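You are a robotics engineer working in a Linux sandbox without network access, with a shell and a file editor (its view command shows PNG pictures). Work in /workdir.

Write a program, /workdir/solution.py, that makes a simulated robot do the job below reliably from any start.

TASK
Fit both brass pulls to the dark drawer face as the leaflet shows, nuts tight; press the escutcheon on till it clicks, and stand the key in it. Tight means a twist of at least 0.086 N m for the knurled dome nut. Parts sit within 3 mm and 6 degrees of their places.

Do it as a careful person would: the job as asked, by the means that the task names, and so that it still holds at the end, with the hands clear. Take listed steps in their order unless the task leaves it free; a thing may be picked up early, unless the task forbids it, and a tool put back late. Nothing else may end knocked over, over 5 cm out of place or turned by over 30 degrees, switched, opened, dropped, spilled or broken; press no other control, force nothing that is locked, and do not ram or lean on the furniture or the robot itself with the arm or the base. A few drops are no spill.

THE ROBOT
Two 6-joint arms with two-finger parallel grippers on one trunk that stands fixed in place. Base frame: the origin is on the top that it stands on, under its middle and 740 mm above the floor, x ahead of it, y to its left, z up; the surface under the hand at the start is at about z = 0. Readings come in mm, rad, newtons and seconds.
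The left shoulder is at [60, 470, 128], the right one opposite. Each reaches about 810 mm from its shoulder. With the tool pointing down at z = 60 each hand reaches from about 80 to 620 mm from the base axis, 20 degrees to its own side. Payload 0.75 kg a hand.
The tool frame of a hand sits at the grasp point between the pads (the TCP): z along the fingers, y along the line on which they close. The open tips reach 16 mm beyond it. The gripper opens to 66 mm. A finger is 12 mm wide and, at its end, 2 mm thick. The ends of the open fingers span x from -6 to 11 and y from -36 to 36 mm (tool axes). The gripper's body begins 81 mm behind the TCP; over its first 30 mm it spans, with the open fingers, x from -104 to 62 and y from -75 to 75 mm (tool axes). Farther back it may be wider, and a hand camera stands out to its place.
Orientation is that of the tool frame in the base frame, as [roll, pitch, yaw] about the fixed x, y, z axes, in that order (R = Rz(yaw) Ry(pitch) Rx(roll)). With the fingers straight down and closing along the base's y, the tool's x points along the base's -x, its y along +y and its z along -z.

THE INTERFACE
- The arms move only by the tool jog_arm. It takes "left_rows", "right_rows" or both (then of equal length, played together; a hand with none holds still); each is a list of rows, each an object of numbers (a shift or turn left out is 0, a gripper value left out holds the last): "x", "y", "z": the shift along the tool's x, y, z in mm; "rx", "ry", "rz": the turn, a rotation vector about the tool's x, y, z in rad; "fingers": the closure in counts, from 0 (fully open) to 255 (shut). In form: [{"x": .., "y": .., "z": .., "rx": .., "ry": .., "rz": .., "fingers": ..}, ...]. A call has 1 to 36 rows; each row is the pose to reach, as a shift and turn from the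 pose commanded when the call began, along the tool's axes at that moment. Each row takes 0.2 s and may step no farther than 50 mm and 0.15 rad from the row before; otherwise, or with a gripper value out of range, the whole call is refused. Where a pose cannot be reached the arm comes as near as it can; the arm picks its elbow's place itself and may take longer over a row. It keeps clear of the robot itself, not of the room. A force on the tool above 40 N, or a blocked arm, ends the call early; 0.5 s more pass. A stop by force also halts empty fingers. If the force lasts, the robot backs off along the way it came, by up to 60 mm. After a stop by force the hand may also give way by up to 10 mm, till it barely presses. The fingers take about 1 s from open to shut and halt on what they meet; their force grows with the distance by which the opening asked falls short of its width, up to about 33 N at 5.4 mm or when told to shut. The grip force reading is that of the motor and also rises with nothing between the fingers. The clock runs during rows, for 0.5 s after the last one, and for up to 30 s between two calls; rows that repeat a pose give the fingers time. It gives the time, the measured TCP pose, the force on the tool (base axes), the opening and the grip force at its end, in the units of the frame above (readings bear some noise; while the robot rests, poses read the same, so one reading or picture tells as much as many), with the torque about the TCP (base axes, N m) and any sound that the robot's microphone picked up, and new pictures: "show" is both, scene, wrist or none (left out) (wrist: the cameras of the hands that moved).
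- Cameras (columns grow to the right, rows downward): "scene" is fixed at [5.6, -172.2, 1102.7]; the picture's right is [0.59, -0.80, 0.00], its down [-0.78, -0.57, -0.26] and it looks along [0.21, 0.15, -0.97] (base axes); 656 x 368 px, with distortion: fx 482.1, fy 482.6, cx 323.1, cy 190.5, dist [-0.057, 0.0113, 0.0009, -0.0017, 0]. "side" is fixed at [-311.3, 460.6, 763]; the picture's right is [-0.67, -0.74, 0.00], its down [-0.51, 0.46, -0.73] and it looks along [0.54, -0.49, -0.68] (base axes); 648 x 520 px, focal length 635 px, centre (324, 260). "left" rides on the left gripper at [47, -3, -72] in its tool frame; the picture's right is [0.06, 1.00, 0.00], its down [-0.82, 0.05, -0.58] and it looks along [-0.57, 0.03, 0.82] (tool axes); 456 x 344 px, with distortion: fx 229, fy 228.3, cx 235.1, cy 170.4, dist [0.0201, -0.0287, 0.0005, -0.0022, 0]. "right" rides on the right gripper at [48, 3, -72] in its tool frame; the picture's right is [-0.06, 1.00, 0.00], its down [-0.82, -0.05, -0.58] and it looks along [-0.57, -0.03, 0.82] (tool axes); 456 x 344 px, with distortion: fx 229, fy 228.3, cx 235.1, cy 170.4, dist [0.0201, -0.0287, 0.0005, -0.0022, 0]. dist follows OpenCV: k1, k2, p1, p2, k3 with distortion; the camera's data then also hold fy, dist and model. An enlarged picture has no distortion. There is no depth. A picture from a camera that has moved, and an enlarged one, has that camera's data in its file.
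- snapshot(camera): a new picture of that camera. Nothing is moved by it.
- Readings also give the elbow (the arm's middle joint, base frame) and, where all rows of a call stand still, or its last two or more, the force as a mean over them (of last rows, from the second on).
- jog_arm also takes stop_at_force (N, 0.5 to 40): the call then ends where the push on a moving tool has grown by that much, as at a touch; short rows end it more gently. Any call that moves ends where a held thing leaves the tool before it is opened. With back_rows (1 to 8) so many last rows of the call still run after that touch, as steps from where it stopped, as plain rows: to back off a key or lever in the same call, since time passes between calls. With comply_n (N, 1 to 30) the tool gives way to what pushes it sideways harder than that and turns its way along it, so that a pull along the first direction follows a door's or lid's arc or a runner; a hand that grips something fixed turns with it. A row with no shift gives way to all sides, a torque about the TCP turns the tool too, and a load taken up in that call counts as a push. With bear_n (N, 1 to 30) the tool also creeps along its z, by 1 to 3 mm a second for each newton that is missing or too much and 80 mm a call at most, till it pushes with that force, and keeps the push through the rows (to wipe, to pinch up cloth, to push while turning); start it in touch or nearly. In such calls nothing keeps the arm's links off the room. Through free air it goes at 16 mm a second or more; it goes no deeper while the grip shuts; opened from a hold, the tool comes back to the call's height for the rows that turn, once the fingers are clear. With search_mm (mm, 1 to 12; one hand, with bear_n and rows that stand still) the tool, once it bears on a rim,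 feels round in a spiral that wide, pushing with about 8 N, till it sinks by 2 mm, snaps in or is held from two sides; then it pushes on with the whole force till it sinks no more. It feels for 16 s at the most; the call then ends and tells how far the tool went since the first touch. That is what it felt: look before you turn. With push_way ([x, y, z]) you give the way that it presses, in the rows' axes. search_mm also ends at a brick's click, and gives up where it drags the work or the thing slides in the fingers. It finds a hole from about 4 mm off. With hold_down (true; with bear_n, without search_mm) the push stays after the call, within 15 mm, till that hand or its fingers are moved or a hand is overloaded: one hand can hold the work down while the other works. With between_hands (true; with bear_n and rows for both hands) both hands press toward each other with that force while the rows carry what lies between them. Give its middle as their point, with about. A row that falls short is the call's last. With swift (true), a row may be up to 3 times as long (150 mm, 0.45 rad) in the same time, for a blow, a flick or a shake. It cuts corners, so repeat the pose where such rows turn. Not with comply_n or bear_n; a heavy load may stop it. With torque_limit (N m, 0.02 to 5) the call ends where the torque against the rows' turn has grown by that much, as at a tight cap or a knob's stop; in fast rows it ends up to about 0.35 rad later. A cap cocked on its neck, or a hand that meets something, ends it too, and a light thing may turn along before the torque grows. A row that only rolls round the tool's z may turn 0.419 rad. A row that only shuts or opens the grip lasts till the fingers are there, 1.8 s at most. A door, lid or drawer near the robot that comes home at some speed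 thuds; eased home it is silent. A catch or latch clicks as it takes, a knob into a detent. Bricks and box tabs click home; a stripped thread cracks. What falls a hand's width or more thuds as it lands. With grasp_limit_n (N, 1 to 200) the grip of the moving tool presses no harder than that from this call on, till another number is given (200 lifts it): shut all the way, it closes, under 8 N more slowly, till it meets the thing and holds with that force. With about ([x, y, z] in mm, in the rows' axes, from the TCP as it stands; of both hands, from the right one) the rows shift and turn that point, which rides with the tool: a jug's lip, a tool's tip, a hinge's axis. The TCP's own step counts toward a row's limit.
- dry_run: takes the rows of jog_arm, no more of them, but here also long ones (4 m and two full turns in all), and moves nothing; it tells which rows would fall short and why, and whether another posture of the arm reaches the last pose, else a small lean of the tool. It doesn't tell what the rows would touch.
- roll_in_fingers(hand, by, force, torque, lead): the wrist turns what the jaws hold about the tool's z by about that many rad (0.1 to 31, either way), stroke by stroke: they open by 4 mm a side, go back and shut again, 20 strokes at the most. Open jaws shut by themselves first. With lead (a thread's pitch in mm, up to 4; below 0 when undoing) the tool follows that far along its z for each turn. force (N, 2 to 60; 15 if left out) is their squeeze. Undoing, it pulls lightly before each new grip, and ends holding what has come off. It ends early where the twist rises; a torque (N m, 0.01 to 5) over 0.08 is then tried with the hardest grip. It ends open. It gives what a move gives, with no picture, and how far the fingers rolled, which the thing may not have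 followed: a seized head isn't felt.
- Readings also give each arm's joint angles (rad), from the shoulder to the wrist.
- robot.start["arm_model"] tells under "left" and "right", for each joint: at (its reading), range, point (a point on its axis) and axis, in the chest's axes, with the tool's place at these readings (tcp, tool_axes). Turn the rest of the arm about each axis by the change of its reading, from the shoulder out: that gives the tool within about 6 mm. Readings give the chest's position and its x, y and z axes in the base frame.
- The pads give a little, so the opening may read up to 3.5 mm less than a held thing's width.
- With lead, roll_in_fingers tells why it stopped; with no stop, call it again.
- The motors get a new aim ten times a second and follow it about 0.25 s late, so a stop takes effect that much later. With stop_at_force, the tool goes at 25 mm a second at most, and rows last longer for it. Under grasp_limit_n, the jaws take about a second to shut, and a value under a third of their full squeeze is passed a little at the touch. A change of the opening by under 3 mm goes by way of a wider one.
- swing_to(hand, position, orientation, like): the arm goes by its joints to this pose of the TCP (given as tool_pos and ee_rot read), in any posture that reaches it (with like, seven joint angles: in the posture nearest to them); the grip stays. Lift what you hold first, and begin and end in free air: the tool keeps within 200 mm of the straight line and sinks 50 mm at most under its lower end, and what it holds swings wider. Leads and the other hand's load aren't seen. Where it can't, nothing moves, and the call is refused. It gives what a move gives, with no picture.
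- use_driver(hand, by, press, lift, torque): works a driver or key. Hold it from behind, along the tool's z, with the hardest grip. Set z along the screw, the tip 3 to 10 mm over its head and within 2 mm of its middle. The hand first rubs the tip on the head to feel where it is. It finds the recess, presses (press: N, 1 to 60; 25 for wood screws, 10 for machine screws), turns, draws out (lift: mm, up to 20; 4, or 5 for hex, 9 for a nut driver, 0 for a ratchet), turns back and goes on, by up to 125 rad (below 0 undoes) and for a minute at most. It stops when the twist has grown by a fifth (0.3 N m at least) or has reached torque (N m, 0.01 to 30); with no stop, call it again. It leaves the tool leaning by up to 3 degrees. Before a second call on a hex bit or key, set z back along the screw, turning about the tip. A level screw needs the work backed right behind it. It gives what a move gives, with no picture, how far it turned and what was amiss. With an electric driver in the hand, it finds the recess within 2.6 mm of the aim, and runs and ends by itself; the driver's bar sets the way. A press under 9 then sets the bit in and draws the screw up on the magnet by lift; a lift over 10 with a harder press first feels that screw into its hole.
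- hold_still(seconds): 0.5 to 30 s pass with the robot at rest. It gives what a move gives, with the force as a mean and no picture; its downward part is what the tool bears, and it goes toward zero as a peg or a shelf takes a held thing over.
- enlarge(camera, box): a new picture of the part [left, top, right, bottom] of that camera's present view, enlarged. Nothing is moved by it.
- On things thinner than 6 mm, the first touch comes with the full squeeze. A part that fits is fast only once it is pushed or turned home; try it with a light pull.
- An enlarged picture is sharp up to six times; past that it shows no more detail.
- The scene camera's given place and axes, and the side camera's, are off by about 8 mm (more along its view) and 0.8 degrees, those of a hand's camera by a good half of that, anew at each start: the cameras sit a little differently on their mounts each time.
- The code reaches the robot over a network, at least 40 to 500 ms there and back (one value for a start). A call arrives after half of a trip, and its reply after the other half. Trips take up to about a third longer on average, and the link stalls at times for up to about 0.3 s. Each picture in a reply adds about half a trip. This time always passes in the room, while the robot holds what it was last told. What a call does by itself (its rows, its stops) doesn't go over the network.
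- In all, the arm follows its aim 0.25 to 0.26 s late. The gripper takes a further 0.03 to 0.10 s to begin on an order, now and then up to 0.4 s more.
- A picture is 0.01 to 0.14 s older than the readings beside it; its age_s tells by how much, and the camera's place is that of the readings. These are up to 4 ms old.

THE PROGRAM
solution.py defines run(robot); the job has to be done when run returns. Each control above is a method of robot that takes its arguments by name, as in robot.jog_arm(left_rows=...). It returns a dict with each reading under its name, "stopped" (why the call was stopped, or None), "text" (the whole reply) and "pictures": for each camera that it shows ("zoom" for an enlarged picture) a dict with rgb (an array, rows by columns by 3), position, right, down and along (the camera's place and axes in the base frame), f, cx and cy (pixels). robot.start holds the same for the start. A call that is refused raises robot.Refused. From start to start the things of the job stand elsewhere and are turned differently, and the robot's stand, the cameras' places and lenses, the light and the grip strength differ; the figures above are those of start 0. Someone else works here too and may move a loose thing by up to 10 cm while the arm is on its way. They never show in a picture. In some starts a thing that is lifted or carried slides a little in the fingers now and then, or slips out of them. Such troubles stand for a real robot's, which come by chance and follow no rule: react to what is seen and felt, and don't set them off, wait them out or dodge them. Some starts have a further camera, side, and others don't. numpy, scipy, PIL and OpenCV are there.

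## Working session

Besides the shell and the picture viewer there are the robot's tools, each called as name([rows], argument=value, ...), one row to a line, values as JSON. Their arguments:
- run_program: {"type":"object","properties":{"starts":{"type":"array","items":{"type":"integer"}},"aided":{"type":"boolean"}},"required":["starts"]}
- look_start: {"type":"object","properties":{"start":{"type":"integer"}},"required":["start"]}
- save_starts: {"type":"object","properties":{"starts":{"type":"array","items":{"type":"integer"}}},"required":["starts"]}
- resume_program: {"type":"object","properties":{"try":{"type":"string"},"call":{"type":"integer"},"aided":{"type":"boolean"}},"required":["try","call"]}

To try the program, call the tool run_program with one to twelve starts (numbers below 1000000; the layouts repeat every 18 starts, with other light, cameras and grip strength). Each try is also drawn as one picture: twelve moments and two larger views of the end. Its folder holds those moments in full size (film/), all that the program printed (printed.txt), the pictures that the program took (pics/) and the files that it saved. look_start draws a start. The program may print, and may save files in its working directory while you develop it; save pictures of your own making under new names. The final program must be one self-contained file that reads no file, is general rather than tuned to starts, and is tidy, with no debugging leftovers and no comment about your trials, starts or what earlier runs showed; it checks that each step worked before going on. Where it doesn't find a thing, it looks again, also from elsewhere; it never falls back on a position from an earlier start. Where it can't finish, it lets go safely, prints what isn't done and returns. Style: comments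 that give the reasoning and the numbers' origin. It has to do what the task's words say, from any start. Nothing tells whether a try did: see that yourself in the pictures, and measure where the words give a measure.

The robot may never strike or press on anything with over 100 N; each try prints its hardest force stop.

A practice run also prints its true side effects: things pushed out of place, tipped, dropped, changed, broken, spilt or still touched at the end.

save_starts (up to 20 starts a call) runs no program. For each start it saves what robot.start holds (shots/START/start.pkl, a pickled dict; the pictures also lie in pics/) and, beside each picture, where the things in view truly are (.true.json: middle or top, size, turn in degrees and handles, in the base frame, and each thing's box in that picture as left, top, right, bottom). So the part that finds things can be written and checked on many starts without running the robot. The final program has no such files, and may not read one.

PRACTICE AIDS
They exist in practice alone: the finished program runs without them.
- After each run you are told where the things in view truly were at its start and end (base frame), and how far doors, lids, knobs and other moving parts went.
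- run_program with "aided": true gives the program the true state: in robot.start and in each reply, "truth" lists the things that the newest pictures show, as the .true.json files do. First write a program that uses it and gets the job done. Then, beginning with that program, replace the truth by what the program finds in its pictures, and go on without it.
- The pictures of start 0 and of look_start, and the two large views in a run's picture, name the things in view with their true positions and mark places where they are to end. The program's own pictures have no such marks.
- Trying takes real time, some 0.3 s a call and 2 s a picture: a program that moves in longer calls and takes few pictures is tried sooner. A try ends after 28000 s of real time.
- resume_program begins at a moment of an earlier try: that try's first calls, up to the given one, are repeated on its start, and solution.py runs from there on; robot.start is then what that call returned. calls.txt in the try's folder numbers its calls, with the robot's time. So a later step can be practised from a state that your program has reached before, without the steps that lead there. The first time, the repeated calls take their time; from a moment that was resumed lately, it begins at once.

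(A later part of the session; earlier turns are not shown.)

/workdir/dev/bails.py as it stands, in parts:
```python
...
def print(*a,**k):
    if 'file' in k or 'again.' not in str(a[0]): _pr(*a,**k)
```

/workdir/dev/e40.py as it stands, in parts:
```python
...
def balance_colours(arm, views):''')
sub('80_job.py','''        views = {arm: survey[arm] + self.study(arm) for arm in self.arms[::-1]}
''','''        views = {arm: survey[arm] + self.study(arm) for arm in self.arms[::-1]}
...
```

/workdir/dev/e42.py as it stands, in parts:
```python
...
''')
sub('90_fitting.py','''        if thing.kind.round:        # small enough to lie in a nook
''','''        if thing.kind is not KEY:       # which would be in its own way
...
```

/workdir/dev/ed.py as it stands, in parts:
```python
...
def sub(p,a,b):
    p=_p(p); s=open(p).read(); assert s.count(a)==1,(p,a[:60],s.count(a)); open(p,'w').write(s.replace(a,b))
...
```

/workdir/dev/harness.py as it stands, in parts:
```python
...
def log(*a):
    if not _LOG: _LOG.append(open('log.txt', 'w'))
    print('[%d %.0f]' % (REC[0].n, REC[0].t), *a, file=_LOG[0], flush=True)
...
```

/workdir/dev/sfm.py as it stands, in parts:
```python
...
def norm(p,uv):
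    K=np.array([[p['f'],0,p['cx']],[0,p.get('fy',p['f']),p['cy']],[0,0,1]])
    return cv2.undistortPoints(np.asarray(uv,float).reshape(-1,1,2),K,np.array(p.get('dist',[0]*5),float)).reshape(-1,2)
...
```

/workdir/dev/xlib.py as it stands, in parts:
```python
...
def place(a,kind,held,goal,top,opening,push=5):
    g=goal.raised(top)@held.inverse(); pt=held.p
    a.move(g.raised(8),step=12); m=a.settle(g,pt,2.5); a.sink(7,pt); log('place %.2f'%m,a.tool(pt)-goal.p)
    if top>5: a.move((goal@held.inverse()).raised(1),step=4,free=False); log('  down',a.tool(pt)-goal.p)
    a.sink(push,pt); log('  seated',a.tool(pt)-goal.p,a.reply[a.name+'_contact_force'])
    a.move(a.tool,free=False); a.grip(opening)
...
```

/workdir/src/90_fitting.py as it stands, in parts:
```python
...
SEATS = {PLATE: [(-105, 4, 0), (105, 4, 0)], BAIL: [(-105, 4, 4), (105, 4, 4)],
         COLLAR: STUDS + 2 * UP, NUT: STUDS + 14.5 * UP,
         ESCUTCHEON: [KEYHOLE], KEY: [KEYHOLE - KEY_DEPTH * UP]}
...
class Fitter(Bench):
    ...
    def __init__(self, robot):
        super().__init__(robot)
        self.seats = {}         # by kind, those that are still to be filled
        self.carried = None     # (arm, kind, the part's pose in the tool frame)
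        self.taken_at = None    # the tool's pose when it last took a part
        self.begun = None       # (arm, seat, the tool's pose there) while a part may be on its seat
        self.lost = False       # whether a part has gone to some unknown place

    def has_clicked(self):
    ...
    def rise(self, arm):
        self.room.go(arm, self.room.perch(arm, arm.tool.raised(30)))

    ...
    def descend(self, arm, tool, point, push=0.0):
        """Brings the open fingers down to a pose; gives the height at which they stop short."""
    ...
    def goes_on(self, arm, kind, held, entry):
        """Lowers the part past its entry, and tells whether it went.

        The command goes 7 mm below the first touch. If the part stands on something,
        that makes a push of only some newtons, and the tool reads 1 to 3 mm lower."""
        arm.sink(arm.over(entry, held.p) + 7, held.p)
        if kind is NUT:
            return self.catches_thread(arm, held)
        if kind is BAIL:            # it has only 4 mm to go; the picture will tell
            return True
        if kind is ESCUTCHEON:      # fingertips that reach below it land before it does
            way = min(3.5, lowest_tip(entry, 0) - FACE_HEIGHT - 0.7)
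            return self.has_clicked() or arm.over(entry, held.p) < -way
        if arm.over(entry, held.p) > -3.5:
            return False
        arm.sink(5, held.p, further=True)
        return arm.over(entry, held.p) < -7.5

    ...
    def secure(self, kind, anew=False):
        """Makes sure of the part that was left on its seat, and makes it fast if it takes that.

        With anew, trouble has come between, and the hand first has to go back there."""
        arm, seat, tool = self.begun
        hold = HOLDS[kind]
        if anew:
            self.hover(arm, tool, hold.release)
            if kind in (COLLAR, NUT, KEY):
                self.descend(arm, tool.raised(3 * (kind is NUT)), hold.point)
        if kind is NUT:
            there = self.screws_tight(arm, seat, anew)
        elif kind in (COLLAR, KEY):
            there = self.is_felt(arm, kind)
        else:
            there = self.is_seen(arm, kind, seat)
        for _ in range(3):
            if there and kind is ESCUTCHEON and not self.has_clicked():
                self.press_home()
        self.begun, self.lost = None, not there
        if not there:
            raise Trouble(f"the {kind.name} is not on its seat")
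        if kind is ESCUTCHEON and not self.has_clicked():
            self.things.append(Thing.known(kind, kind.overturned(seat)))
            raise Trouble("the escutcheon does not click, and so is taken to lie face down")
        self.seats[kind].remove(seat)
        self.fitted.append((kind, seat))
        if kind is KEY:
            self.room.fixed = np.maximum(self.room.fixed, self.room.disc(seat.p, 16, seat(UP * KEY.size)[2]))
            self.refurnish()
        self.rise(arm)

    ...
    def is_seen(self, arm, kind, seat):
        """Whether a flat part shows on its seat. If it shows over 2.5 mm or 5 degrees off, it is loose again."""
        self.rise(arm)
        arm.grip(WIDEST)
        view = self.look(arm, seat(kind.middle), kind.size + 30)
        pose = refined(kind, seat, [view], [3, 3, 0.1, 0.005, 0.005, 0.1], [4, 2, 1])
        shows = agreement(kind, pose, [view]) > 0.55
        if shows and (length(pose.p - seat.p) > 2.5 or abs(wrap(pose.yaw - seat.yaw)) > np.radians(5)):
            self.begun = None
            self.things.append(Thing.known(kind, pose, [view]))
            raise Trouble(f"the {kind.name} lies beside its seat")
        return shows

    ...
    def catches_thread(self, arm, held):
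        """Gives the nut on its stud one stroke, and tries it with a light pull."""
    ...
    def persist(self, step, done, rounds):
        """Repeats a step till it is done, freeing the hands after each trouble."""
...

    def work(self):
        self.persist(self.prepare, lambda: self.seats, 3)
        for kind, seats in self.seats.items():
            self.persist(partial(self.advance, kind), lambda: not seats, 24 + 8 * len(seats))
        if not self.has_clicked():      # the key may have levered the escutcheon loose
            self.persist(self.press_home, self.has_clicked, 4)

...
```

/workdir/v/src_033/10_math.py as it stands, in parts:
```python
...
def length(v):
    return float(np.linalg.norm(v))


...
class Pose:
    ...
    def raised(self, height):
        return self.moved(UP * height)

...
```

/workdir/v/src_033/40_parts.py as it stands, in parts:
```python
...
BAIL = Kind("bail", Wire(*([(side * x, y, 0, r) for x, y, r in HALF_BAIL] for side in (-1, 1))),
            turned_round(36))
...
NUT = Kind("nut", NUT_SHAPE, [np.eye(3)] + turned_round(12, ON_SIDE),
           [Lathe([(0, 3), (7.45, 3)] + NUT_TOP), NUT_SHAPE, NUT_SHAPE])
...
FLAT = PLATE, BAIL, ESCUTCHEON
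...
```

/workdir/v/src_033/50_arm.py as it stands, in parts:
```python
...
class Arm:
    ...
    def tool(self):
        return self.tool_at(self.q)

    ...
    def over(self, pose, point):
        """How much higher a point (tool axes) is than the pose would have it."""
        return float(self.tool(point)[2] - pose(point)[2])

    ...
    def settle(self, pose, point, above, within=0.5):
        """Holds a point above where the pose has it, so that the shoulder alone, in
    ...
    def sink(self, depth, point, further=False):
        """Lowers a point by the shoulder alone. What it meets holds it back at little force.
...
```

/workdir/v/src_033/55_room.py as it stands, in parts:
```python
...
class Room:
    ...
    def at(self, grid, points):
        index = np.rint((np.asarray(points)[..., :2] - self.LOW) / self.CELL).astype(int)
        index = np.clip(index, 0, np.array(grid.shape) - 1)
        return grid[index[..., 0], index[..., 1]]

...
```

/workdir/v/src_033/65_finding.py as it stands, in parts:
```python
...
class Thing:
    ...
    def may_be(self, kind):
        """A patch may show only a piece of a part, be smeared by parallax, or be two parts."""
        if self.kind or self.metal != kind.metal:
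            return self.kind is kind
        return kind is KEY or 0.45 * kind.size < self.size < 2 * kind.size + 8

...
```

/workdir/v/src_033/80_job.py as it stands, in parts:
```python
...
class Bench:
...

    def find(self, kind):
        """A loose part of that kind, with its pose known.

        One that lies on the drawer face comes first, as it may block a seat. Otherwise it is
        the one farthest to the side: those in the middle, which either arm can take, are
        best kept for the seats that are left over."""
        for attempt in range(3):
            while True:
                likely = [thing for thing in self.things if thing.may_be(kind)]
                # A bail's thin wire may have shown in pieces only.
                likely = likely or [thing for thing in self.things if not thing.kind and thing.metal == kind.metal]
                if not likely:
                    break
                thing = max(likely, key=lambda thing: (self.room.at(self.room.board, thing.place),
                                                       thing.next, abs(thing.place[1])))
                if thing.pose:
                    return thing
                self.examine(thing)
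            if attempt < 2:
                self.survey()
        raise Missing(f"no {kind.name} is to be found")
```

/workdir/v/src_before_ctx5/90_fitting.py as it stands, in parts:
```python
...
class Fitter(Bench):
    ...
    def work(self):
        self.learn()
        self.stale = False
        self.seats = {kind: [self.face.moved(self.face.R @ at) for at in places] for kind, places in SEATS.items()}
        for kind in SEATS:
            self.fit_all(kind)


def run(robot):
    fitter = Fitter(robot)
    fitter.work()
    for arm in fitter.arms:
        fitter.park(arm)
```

View /workdir/v/o.png

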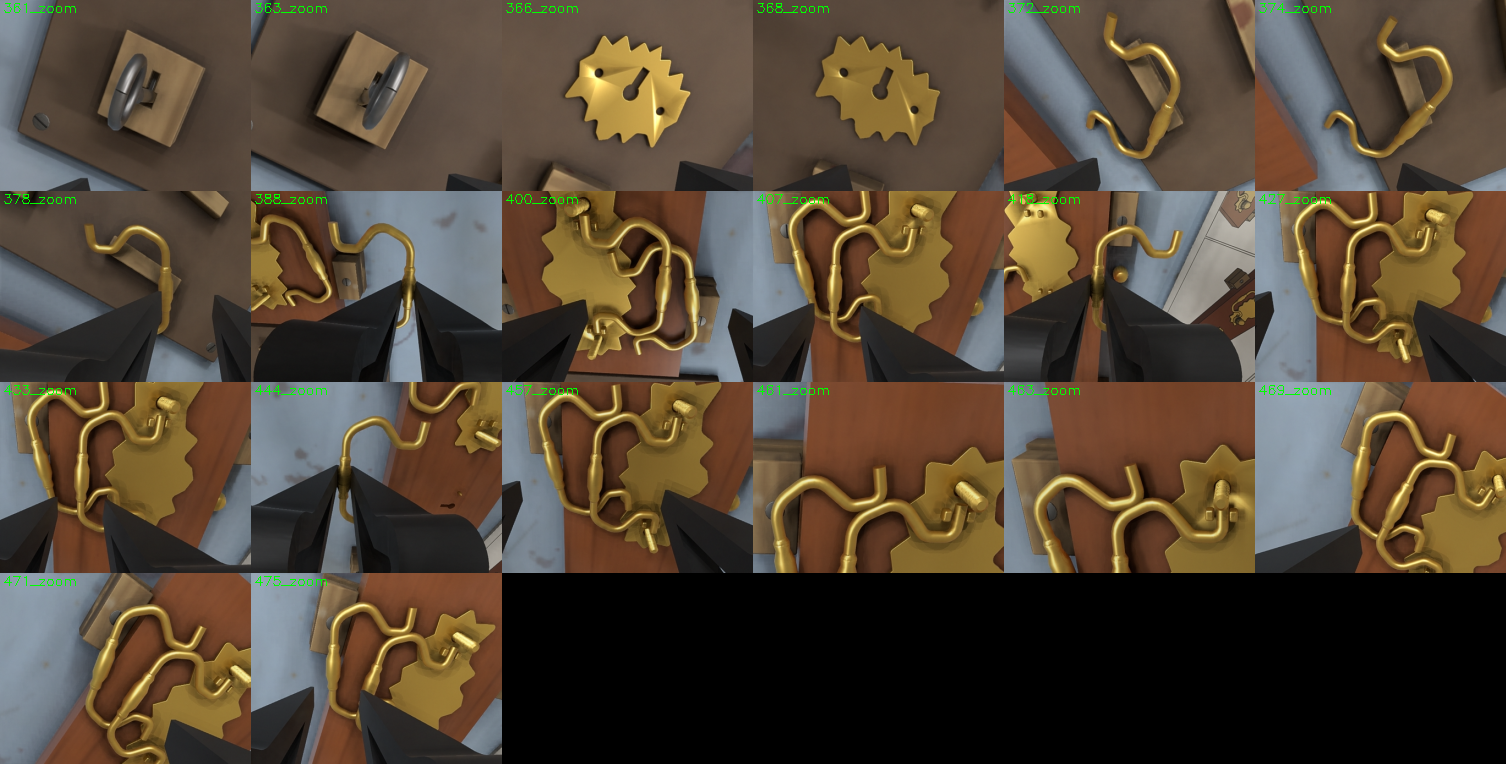

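```bash
cd /workdir && cat src/65_finding.py
```

```text
# ---------------------------------------------------------------- finding parts

class Thing:
    """Something loose: at first only a patch of metal, after a close look a known part."""

    def __init__(self, metal, points):
        self.metal, self.points = metal, thinned(points, 200)
        centre, radius = cv2.minEnclosingCircle(np.float32(points[:, :2]))
        self.place, self.size = np.r_[centre, points[:, 2].mean()], 2 * radius
        # The room that it takes. The key stands in a block 30 mm square.
        self.radius = max(radius + 4, 22 * (metal == "steel"))
        self.height = 72.0 if metal == "steel" else self.place[2] + (6 if self.size < 28 else 20)
        self.kind, self.pose, self.views = None, None, []
        self.next = False       # whether it is already on its way
        self.face_down = False  # as far as is known

    @classmethod
    def known(cls, kind, pose, views=()):
        thing = cls(kind.metal, pose(kind.shine(pose.R[2]).cloud))
        thing.kind, thing.pose, thing.views, thing.face_down = kind, pose, list(views), pose.tilt > 2
        thing.height = pose(kind.shape.cloud)[:, 2].max() + 2
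        return thing

    def may_be(self, kind):
        """A patch may show only a piece of a part, be smeared by parallax, or be two parts."""
        if self.kind or self.metal != kind.metal:
            return self.kind is kind
        return kind is KEY or 0.45 * kind.size < self.size < 2 * kind.size + 8

    def gaps(self, other):
        """How far each of the other's points is from it, as seen from above."""
        return np.linalg.norm(other.points[:, None, :2] - self.points[:, :2], axis=2).min(1)

    def covers(self, other):
        """Whether most of the other lies within a centimetre of it, as parallax may put it."""
        return self.metal == other.metal and np.median(self.gaps(other)) < 10

    def overhangs(self, other):
        return self.kind in FLAT and self.place[2] > other.place[2] + 4 and self.gaps(other).min() < 3


def metal_patches(view):
    """(metal, the height at which it is likely to lie, pixels) in a wide picture."""
    for patch in patches(closed(view.faint_brass & ~view.hidden, 3), 25):
        yield "brass", 10.0, patch
    # Steel is grey like paper and stains, but the key alone stands over brown wood.
    for patch in patches(view.steel & ~view.hidden, 25):
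        around = thinned(patch, 100)[:, None] + ring(0, 0, 5, 8)
        brown, plain = view.sample(view.brown, around)
        beside = plain & ~view.sample(view.grey, around)[0]
        if len(patch) < 1000 and beside.any() and brown[beside].mean() > 0.8:
            yield "steel", 55.0, patch


def sightings(views, room):
    """The loose things in the survey's pictures, each from its best picture."""
    found = []
    for view in views:
        border = grown(view.hidden, 3)
        border[:3] = border[-3:] = border[:, :3] = border[:, -3:] = True
        for metal, height, patch in metal_patches(view):
            if room.at(room.board, view.ground([patch.mean(0)], FACE_HEIGHT))[0]:
                height += FACE_HEIGHT - 4
            thing = Thing(metal, view.ground(patch, height))
            steepness = -unit(thing.place - view.camera.p)[2]
            if (steepness > 0.55 and 8 < thing.size < 230 and room.at(room.open, thing.place)
                    and room.in_sight(view.camera.p, thing.place, room.fixed)):
                found.append((steepness - border[patch[:, 1], patch[:, 0]].any(), thing))
    things = []
    for _, thing in sorted(found, key=lambda item: -item[0]):
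        if not any(other.covers(thing) for other in things):
            things.append(thing)
    return things


def rough_poses(kind, views, patch):
    """The likeliest poses of such a part in a patch, for each way up that it may lie.

    The pictures are laid on level planes, where they coincide at the part's own
    height, and its silhouettes are slid over them."""
    cell, silhouettes = kind.silhouettes
    place, slack = patch.place, int(max(25, (patch.size - kind.size) / 2 + 12) / cell)
    steps = np.arange(-slack - len(silhouettes[0]) // 2, slack + len(silhouettes[0]) // 2 + 1) * cell
    plane = np.stack(np.meshgrid(steps + place[0], steps + place[1], [0.0], indexing="ij"), -1)[:, :, 0]
    best = [(-1.0, None)] * len(silhouettes)
    for height in np.arange(max(place[2] - 15, 2), place[2] + 18, 4):
        shown = [view.sample(view.mask(kind.metal), view.pixels(plane + UP * height)) for view in views]
        seen = sum(plain for _, plain in shown)
        laid = np.float32(sum((metal - 0.5) * plain for metal, plain in shown) / np.maximum(seen, 1))
        for n, (axes, silhouette) in enumerate(zip(kind.attitudes, silhouettes)):
            _, match, _, (column, row) = cv2.minMaxLoc(cv2.matchTemplate(laid, silhouette, cv2.TM_CCORR))
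            if match > best[n][0]:
                middle = np.r_[place[:2] + (np.array([row, column]) - slack) * cell, height]
                best[n] = match, Pose(axes, middle - axes @ middle_of(kind.shine(axes[2])))
    best.sort(key=lambda item: -item[0])
    poses = [pose for match, pose in best if match > max(0.6 * best[0][0], 0.2)]
    return sum(([pose for pose in poses if abs(pose.tilt - tilt) < 0.1][:3]
                for tilt in {round(pose.tilt, 2) for pose in poses}), [])


def floors_under(kind, pose, views, face):
    """The heights that a small part may rest at, by the colour round it."""
    if np.all(np.abs(face.inverse()(pose.p)[:2]) < FACE_HALF) and pose.p[2] > 25:
        return [FACE_HEIGHT]
    around = pose(kind.middle) + np.c_[ring(0, 0, kind.size / 2 + 3), np.full(24, -6)]
    shown = [view.sample(view.brown, view.pixels(around)) for view in views]
    brown = np.concatenate([value[plain] for value, plain in shown] + [[0.5]]).mean()
    return [0.0] * bool(brown < 0.75) + [TRAY_HEIGHT, REST_HEIGHT] * bool(brown > 0.25)


def identify(kinds, views, patch, face):
    """(score, kind, pose) for the part in a patch; the score is that of agreement()."""
    def rated(kind, pose):
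        if not kind.round:
            lean = 0.06 if kind is KEY else 0.2
            pose = refined(kind, pose, views, [4, 4, 4, lean, lean, 0.2], [5, 3, 2, 1, 0.7])
            return agreement(kind, pose, views), kind, pose
        # Round parts lie square, but may have any heading.
        pose = refined(kind, pose, views, [3, 3, 3, 0.02, 0.02, 0.3], [3, 1.5, 0.8])
        # From above, a collar on its head differs only in being 5 mm lower.
        afloat = np.abs(kind.lowest(pose) - np.array(floors_under(kind, pose, views, face))).min()
        doubt = 0.05 * max(afloat - 1.5, 0) + 0.08 * (0.3 < pose.tilt < 1.2)     # leaning is rare
        doubt += 0.1 * (kind is NUT and pose.tilt < 1 and shows_knurl(pose, views))
        return agreement(kind, pose, views) - doubt, kind, pose

    found = [rated(kind, pose) for kind in kinds for pose in rough_poses(kind, views, patch)]
    score, kind, pose = max(found, key=lambda item: item[0], default=(0.0, None, None))
    if kind in FLAT and score < 0.85:
        # One that leans on a tray's edge is too far from level for the fit to get there.
        middle = pose(kind.middle)
        leaning = [turn(np.r_[way, 0]) @ turn(UP * pose.yaw) for way in ring(0, 0, 0.4, 6)]
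        found += [rated(kind, Pose(axes, middle - axes @ kind.middle)) for axes in leaning]
    return max(found, key=lambda item: item[0], default=(0.0, None, None))


def shows_knurl(pose, views):
    """Whether a nut lies on its side, which its outline hardly tells. Its knurl then shows
    on top as streaks. Across them the light changes over four times as abruptly as in
    most directions; on the dome it is about twice at most."""
    patch = np.moveaxis(np.mgrid[-3:3.1:0.5, -4:4.1:0.25, 0:1], 0, -1)[:, :, 0]
    ratios = []
    for view in views:
        turned = [pose(NUT.middle) + patch @ (view.camera.R @ axes).T for axes in turned_round(36)[:18]]
        light = np.log(view.sample(view.light, view.pixels(turned))[0] + 1).mean(1)
        changes = np.abs(light[:, 6:] - 2 * light[:, 3:-3] + light[:, :-6]).mean(1)
        ratios.append(changes.max() / (np.median(changes) + 1e-6))
    return np.mean(ratios) > 3.1


def shows_lugs(pose, views):
    """Whether a plate lies face up. Along its length the light changes abruptly at the
    lugs, by about a fifth; on the plain back it changes by under a twentieth."""
    patch = np.moveaxis(np.mgrid[-3.5:4:0.5, -2:2.5:0.5, 0:1], 0, -1)
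    shown = [view.sample(view.light, view.pixels(pose(patch + lug))) for view, lug in product(views, LUGS)]
    changes = [np.abs(light[4:] - 2 * light[2:-2] + light[:-4]).mean() / light.mean()
               for light, plain in shown if plain.all()]
    return not changes or np.median(changes) > 0.08


def shows_keyway(pose, views):
    """How well the dark hole in the block's top suits a key that stands so.

    The key leans in it, so the hole may be 3 mm from where the bow puts it."""
    x, y = np.mgrid[-10:10.1:0.5, -16:16.1:0.5]
    pattern = np.float32(np.clip(-KEYWAY(x, y), -0.5, 0.5) * (KEYWAY(x, y) < 2.5))[6:-6, 6:-6]
    darkness = np.zeros(x.shape, np.float32)
    for view in views:
        pixels = view.pixels(pose(np.stack([x, y, np.full(x.shape, 17.0)], -1)))
        light, plain = view.sample(view.light, pixels)
        plain &= miss_of(KEY.shining[0], pose, view.camera, view.local_rays(pixels)).reshape(x.shape) > 1
        darkness += plain * np.clip(3 - 4 * light / np.median(light), -1, 1)
    return cv2.matchTemplate(darkness, pattern, cv2.TM_CCORR).max()


def oriented(kind, pose, views, face_down=False):
    """Settles what the outline leaves open: a sheet's face, and the side of the key's bit.

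    The escutcheon's faces look alike, so it is taken to lie as it did before."""
    if kind is KEY:
        return max(pose, pose @ ABOUT_FACE, key=lambda either: shows_keyway(either, views))
    face_down = not shows_lugs(pose, views) if kind is PLATE else face_down and kind is ESCUTCHEON
    return kind.overturned(pose) if face_down else pose


def in_hand(kind, pose, view, axes, pivot):
    """(score, pose) of a held part that is about at that pose; axes are the tool's.

    The pads fix it across their faces, but it may slide and turn between them."""
    if kind is not KEY:
        turning = [0.01, 0.03, 0.001] if kind.round else [0.02, 0.04, 0.05]
        pose = refined(kind, pose, [view], [2.5, 1, 1.5] + turning, [4, 2, 1, 0.7], axes, pivot)
        return agreement(kind, pose, [view]), pose
    # Held by two points of its bow, the key swings easily and may have gone far.
    # Its bit is now in plain view, which has the last word on which side that is.
    fits = []
    for swing, either in product((-0.24, -0.12, 0, 0.12, 0.24), (pose, pose @ ABOUT_FACE)):
        R = turn(axes[:, 1] * swing) @ either.R
        fit = Pose(R, pose(pivot) - R @ pivot)
        for reaches in ([5, 3, 2], [2, 1, 0.7]):
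            fit = refined(WHOLE_KEY, fit, [view], [2, 0.7, 1.5, 0.06, 0.1, 0.08], reaches, axes, pivot)
        fits.append((agreement(WHOLE_KEY, fit, [view]), fit))
    return max(fits, key=lambda item: item[0])
```

```bash
cd /workdir && cat > dev/w6.py <<'E'
import glob,re,numpy as np,sys
F=[(315,-100),(315,100),(265,50),(315,0),(315,0),(265,0),(315,50),(315,-100),(315,0),(265,50),(315,0),(315,50),(315,100),(315,0),(315,0),(315,50),(265,100),(265,-50)]
rows=[]
for f in sorted(glob.glob('runs/035*/log.txt')+glob.glob('runs/036*/log.txt')):
    s=int(re.search(r'start(\d+)',f).group(1)); x0,y0=F[s%18]
    for l in open(f):
        if ' SEAT ' in l:
            w=l.split(); i=w.index('SEAT'); r=list(map(float,w[i+3:i+12]))
            if r[3]<.8: continue
            ey=r[5]-y0-105*np.sign(r[5]-y0); ex=r[4]-x0+16
            rows.append((s,w[i+1]=='left',int(w[i+2]),r[0],r[1],-ey,ex))
R=np.array(rows,float)
print('measured-true along: mean %.2f sd %.2f'%((R[:,3]-R[:,5]).mean(),(R[:,3]-R[:,5]).std()))
for a in(1,0):
    m=R[:,1]==a; print('left' if a else 'right','meas-true %.2f±%.2f'%((R[m,3]-R[m,5]).mean(),(R[m,3]-R[m,5]).std()),' across %.2f±%.2f'%((R[m,4]-R[m,6]).mean(),(R[m,4]-R[m,6]).std()))
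for v in range(3):
    m=R[:,2]==v; print(v,'true along %.2f±%.2f'%(R[m,5].mean(),R[m,5].std()),np.unique(R[m,5],return_counts=True))
print(R[np.abs(R[:,5])>=3].round(1))
E
python dev/w6.py; ls runs/033_start137; grep -o 'brass bail middle [^;]*' runs/033_start137/*.txt | head
```

```text
measured-true along: mean 0.23 sd 0.60
left meas-true 0.63±0.38  across -0.07±0.35
right meas-true -0.30±0.38  across -0.01±0.38
0 true along 0.62±1.21 (array([-2., -1., -0.,  1.,  2.,  3.]), array([ 1,  6, 12, 11,  6,  3]))
1 true along 0.28±1.32 (array([-3., -1., -0.,  1.,  2.,  3.]), array([ 3,  5, 11, 17,  1,  2]))
2 true along 0.33±0.86 (array([-2., -1., -0.,  1.,  2.]), array([ 1,  4, 18, 13,  3]))
[[ 1.46e+02  1.00e+00  1.00e+00 -1.80e+00  3.00e-01 -3.00e+00  0.00e+00]
 [ 1.46e+02  0.00e+00  1.00e+00  2.10e+00  1.00e-01  3.00e+00  0.00e+00]
 [ 1.15e+02  1.00e+00  1.00e+00 -2.10e+00 -9.00e-01 -3.00e+00 -1.00e+00]
 [ 1.28e+02  1.00e+00  1.00e+00  3.50e+00  7.00e-01  3.00e+00  1.00e+00]
 [ 1.30e+02  0.00e+00  0.00e+00  2.20e+00 -1.00e+00  3.00e+00 -1.00e+00]
 [ 1.35e+02  1.00e+00  0.00e+00  2.80e+00  7.00e-01  3.00e+00  1.00e+00]
 [ 1.39e+02  0.00e+00  0.00e+00  2.10e+00 -5.00e-01  3.00e+00  0.00e+00]
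 [ 1.42e+02  1.00e+00  1.00e+00 -1.60e+00  1.00e-01 -3.00e+00  0.00e+00]]
calls.txt
film
film.png
pics
printed.txt
solution.py
```

```bash
cd /workdir && grep -n -A22 'def settle' src/50_arm.py; grep -n -A16 'def lower' src/50_arm.py; grep -n -A8 'def poised' src/50_arm.py; grep -n -B2 -A32 '^class Hold' src/70_plans.py; cat > dev/w7.py <<'E'
import glob,re,numpy as np
out={}
for f in sorted(glob.glob('runs/03[0-2]*/log.txt')):
    seat=None
    for l in open(f):
        m=re.search(r'MOUNT (\w+).* (left|right) \[(.*?)\]',l)
        if m: seat=np.array(m.group(3).split(),float)
        m=re.search(r'fit is_seen (\w+) \[(.*?)\].* (\S+)$',l)
        if m and seat is not None and float(m.group(3))>.55: out.setdefault(m.group(1),[]).append(np.linalg.norm((np.array(m.group(2).split(),float)-seat)[:2]))
for k,v in out.items(): print(k,len(v),np.percentile(v,[50,90,97,100]).round(2))
E
python dev/w7.py
```

```text
295:    def settle(self, pose, point, above, within=0.5):
296-        """Holds a point above where the pose has it, so that the shoulder alone, in
297-        lowering it, takes it there to within so many mm.
298-
299-        The joints move in jerks, so each try lands afresh, about a millimetre off.
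300-        What counts as near enough therefore grows from try to try."""
301-        window = np.clip(0.6 * above, 1.5, 2.5)
302-        for allowed in within + 0.08 * np.arange(16):
303-            goal = self.lifted(self.pinned(pose, point, 0.024 * allowed), point, above)
304-            height = self.over(pose, point)
305-            miss = length(self.tool_at(self.lifted(self.q, point, -height))(point) - pose(point))
306-            if miss < allowed and abs(height - above) < window and np.all(goal[3:] == self.q[3:]):
307-                return
308-            # A joint that is good enough is left alone.
309-            levers = self.levers(goal, point)
310-            sideways = np.linalg.norm(levers[:2] - np.outer(levers[:2, 1], levers[2]) / levers[2, 1], axis=0)
311-            for joint in (0, 2):
312-                if abs(goal - self.q)[joint] * sideways[joint] < 0.65 * allowed:
313-                    goal[joint] = self.q[joint]
314-            if abs((goal - self.q)[1] * levers[2, 1]) < window - 0.8 and abs(height - above) < window:
315-                goal[1] = self.q[1]
316-            self.follow([goal], rest=3, learn=True)
317-        raise Trouble(f"the {self.name} arm does not come to rest where it should")
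336:    def lower(self, pose, point, push=0.0):
337-        """Sinks a point to the pose and push mm beyond, unless something holds it up; gives
338-        the height that it has left. It goes by stages, each of which presses with about 15 N."""
339-        stage = np.clip(15 * self.give(point), 3, 20)
340-        further = False
341-        while True:
342-            height = self.over(pose, point)
343-            depth = min(height + push, stage)
344-            self.sink(depth, point, further)
345-            if depth < stage or height - self.over(pose, point) < 0.4 * depth:
346-                return self.over(pose, point)
347-            further = True
348-
349-    def relax(self):
350-        """Takes off the push that the soft joints keep up against what the tool touches."""
351-        self.follow([self.q], rest=0)
352-
280:    def poised(self, pose, point, height):
281-        """The pose from which the shoulder alone lowers a point by that height to the given pose."""
282-        return self.tool_at(self.lifted(self.solve(pose), point, height))
283-
284-    def pinned(self, pose, point, slack):
285-        """Joints that put a point (tool axes) where the pose has it.
286-
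287-        The wrist joints stick and then jump by 0.008 rad, or 1.6 mm at the fingers. Those
288-        within slack (rad) stay as they are, and the big joints make up for them."""
3-# ---------------------------------------------------------------- choosing grips
4-
5:class Hold:
6-    """How a kind of part is held, and how it goes to its seat. All in mm.
7-
8-    tips: where the middle of the fingertips goes, in the part's axes. The pads close
9-    along the part's y, and on flat parts reach a little below the underside.
10-    across: that point's x in the tool frame; the pads' middle is at 3.2, but a nut
11-    has to sit on the wrist's axis.
12-    opening, release: the gaps for taking it and for letting go.
13-    shut: the range of gaps that read with it held, which is its width less the pads' give.
14-    entry: how far above its seat it first meets the studs, lugs, pins or keyhole.
15-    spare: how much higher the tips may stop and still have a firm hold.
16-    others: further grips for a flat part whose usual one is barred, as (x, y, heading)."""
17-
18-    def __init__(self, tips, across, opening, release, shut, entry, spare, others=()):
19-        self.tips, self.point = np.array(tips, float), np.array([across, 0, TIPS])
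20-        self.opening, self.release, self.shut, self.entry = opening, release, shut, entry
21-        self.spare, self.others = spare, others
22-
23-    def holds(self, gap):
24-        return self.shut[0] < gap < self.shut[1]
25-
26-
27-HOLDS = {PLATE: Hold((0, 2, -2), 3.2, 64, 60, (23, 53), 21, 2.6,
28-                     [(-21.5, 2.3, 0), (21.5, 2.3, 0), (-43, 1.4, 0), (43, 1.4, 0)]),
29-         BAIL: Hold((0, -38, -3.3), 3.2, 21, 18, (1, 9.5), 4, 3.2,
30-                    [(-17.5, -38, 0), (17.5, -38, 0), (-31, -24.5, np.pi / 2), (31, -24.5, np.pi / 2)]),
31-         COLLAR: Hold((0, 0, 5), 2.2, 34, 28, (9.5, 18.5), 19, 4),
32-         NUT: Hold((0, 0, 0.7), 0.0, 32, 24, (11, 15), 6.5, 4),
33-         ESCUTCHEON: Hold((0, 1.4, -1.2), 3.2, 58, 52, (34, 50), 5.5, 2,
34-                          [(0, 0, np.pi / 2), (0, -8.5, np.pi / 2)]),
35-         KEY: Hold((0, 0, BOW_MIDDLE), 3.2, 44, 40, (21, 28), 19.6, 5)}
36-
37-# The hand tips this far about its closing line before its body comes near the bench.
escutcheon 21 [0.54 0.95 1.18 1.39]
backplate 28 [0.69 0.95 1.07 1.12]
bail 22 [1.3  2.28 2.37 2.45]
```

```bash
cd /workdir && cat dev/ed.py && python - <<'E'
import sys; sys.path.insert(0,'dev')
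from ed import *
f='90_fitting.py'
sub(f,'''        arm.sink(arm.over(entry, held.p) + 7, held.p)
        if kind is NUT:
            return self.catches_thread(arm, held)
        if kind is BAIL:            # it has only 4 mm to go; the picture will tell
            return True
''','''        if kind is BAIL:    # with only 4 mm to go, it is aimed at the seat itself; the picture will tell
            arm.settle(entry.raised(-4), held.p, 8)
            return True
        arm.sink(arm.over(entry, held.p) + 7, held.p)
        if kind is NUT:
            return self.catches_thread(arm, held)
''')
sub(f,'''        self.lost = False       # whether a part has gone to some unknown place
''','''        self.history = []       # what begun held for each of the fitted parts
        self.lost = False       # whether a part has gone to some unknown place
''')
sub(f,'''        With anew, trouble has come between, and the hand first has to go back there."""''','''        With anew, other things have come between, and the hand first has to go back there."""''')
sub(f,'''                self.descend(arm, tool.raised(3 * (kind is NUT)), hold.point)
        if kind is NUT:''','''                self.descend(arm, tool.raised(3 * (kind is NUT)), hold.point)
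        elif kind in FLAT:
            self.rise(arm)
        if kind is NUT:''')
sub(f,'''If it shows over 2.5 mm or 5 degrees off, it is loose again."""
        self.rise(arm)
''','''If it shows too far off, it is loose again.

        Of the 3 mm and 6 degrees that the task allows, one of each is kept for the camera's error."""
''')
sub(f,"length(pose.p - seat.p) > 2.5 or","length(pose.p - seat.p) > 2 or")
sub(f,'''        self.fitted.append((kind, seat))
''','''        self.fitted.append((kind, seat))
        self.history.append((arm, seat, tool))
''')
sub(f,'''        for kind, seats in self.seats.items():
            self.persist(partial(self.advance, kind), lambda: not seats, 24 + 8 * len(seats))
''','''        for kind in SEATS:
            self.fill(kind)
            # The first bail has lain loose in its lugs while the second was brought, and
            # perhaps dropped, beside it. It gets another look before the collars lock it in.
            if kind is BAIL:
                self.begun = self.history.pop(-2)
                self.seats[kind].append(self.fitted.pop(-2)[1])
                self.fill(kind)
''')
sub(f,'''    def work(self):
''','''    def fill(self, kind):
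        seats = self.seats[kind]
        self.persist(partial(self.advance, kind), lambda: not seats, 24 + 8 * len(seats))

    def work(self):
''')
f='80_job.py'
sub(f,'''                likely = [thing for thing in self.things if thing.may_be(kind)]
                # A bail's thin wire may have shown in pieces only.
                likely = likely or [thing for thing in self.things if not thing.kind and thing.metal == kind.metal]
                if not likely:
                    break
                thing = max(likely, key=lambda thing: (self.room.at(self.room.board, thing.place),
                                                       thing.next, abs(thing.place[1])))
''','''                likely = [thing for thing in self.things if thing.may_be(kind)]
                # A bail's thin wire may have shown in pieces only, and so may a part among the fitted ones.
                likely += [thing for thing in self.things if not thing.kind and thing.metal == kind.metal
                           and (self.is_on_face(thing) or not likely)]
                if not likely:
                    break
                thing = max(likely, key=lambda thing: (self.is_on_face(thing), thing.next, abs(thing.place[1])))
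''')
sub(f,'''    def find(self, kind):
''','''    def is_on_face(self, thing):
        return self.room.at(self.room.board, thing.points).any()

    def find(self, kind):
''')
E
grep -n 'FLAT =' src/*.py; grep -n -A8 'def at(' src/55_room.py; grep -n 'board' src/55_room.py; grep -n 'FACE_HALF =' src/*.py; cat dev/flip.py; ls dev
```

```text
def _p(p): return '/workdir/src/'+p.replace('src/','')
def sub(p,a,b):
    p=_p(p); s=open(p).read(); assert s.count(a)==1,(p,a[:60],s.count(a)); open(p,'w').write(s.replace(a,b))
def between(p,a,b,new):
    p=_p(p); s=open(p).read(); assert s.count(a)==1,(p,a,s.count(a)); i=s.index(a); j=s.index(b,i) if b else len(s); open(p,'w').write(s[:i]+new+s[j:])
src/40_parts.py:124:FLAT = PLATE, BAIL, ESCUTCHEON
55:    def at(self, grid, points):
56-        index = np.rint((np.asarray(points)[..., :2] - self.LOW) / self.CELL).astype(int)
57-        index = np.clip(index, 0, np.array(grid.shape) - 1)
58-        return grid[index[..., 0], index[..., 1]]
59-
60-    def chart(self, views, face):
61-        """Maps the bench from the survey's pictures."""
62-        counts = np.zeros((2, 4) + self.x.shape, np.uint8)
63-        for view in views:
83:        board = (np.abs(x) < FACE_HALF[0] + 1) & (np.abs(y) < FACE_HALF[1] + 1)
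85:        self.board = board
86:        self.bare &= ~board & ~cleats
88:        self.fixed = np.max([self.robot, TALL * walls, FACE_HEIGHT * board, 30.0 * cleats, self.leaflet]
src/40_parts.py:8:FACE_HALF = np.array([175.0, 52.0])
def _tr(kind):
    for t in (REC[0].last.get('truth') or {}).get('things',[]) if isinstance(REC[0].last.get('truth'),dict) else (REC[0].last.get('truth') or []):
        if kind.name[:5] in t['name']: log('   TRUTH',t['name'],t['centre'],t['yaw'],t['tilt'])
def work(self):
    self.persist(self.prepare, lambda: self.seats, 3)
    kind = ESCUTCHEON if self.which else PLATE
    for n in range(1):
        thing=self.find(kind); _tr(kind)
        thing.pose=kind.overturned(thing.pose); thing.face_down=True
        _o=globals()['oriented']
        self.persist(partial(self.advance,kind),lambda:not (thing in self.things and thing.face_down) and not any(t.kind is kind and t.face_down for t in self.things),6)
    log('FLIPPED')
    seats=self.seats[kind]
    self.persist(partial(self.advance, kind), lambda: not seats, 14)
Fitter.work=work
wrap_(Bench,'examine',lambda r,b,t:[_tr(k) for k in ((ESCUTCHEON,) if b.which else (PLATE,))])
_i=Fitter.__init__
def _init2(s,robot):
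    _i(s,robot); s.which = not any(np.allclose(robot.start['left_tool_pos'],p,atol=.3) for p in PLATES)
Fitter.__init__=_init2
PLATES=[[318.2, 155.3, 262.6], [305.4, 179.1, 269.8], [288.5, 0.3, 227.1]]
_only.py
_state.py
a3.py
a4.py
bails.py
base0.py
build.py
cal0.py
cal8.pkl
cal8.py
core0.py
d1.py
e1.py
e2.py
e3.py
e4.py
e40.py
e41.py
e42.py
e43.py
ed.py
fits.py
flip.py
g1.py
g2.py
g3.py
g4.py
g5.py
g6.py
g7.py
geo.py
harness.py
job.py
joint.py
k1.py
k2.py
k3.py
k4.py
kin.py
kin0.py
lg.sh
lib.py
mem.py
only.py
plot.py
pp.py
res.py
resume.py
sfm.py
slide.py
t1.py
t10.py
t11.py
t12.py
t13.py
t14.py
t15.py
t16.py
t17.py
t18.py
t19.py
t2.py
t20.py
t21.py
t22.py
t23.py
t24.py
t25.py
t26.py
t27.py
t28.py
t29.py
t3.py
t30.py
t31.py
t32.py
t33.py
t34.py
t35.py
t36.py
t37.py
t38.py
t39.py
t4.py
t40.py
t41.py
t42.py
t43.py
t44.py
t45.py
t46.py
t46b.py
t47.py
t48.py
t49.py
t5.py
t50.py
t51.py
t52.py
t53.py
t54.py
t55.py
t56.py
t57.py
t58.py
t59.py
t6.py
t60.py
t61.py
t62.py
t63.py
t64.py
t65.py
t66.py
t67.py
t68.py
t69.py
t7.py
t70.py
t71.py
t72.py
t8.py
t9.py
u1.py
u10.py
u2.py
u3.py
u4.py
u5.py
u6.py
u7.py
u8.py
u9.py
vv.py
w1.py
w2.py
w3.py
w4.py
w5.py
w6.py
w7.py
x1.py
x2.py
x3.py
x4.py
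xlib.py
```

```bash
cd /workdir; grep -h -E 'left the tool|has slipped' runs/03[0-3]*/printed.txt | sed 's/row [0-9]*/row N/' | sort | uniq -c
```

```text
      2 Trying again, as the backplate has slipped in the fingers.
      1 Trying again, as the escutcheon has slipped in the fingers.
      1 Trying again, as the key has slipped in the fingers.
     19 Trying again, as the left arm stopped: stopped in row N (left hand): the held thing left the tool; the commanded pose is now the measured one.
      7 Trying again, as the right arm stopped: stopped in row N (right hand): the held thing left the tool; the commanded pose is now the measured one.
```

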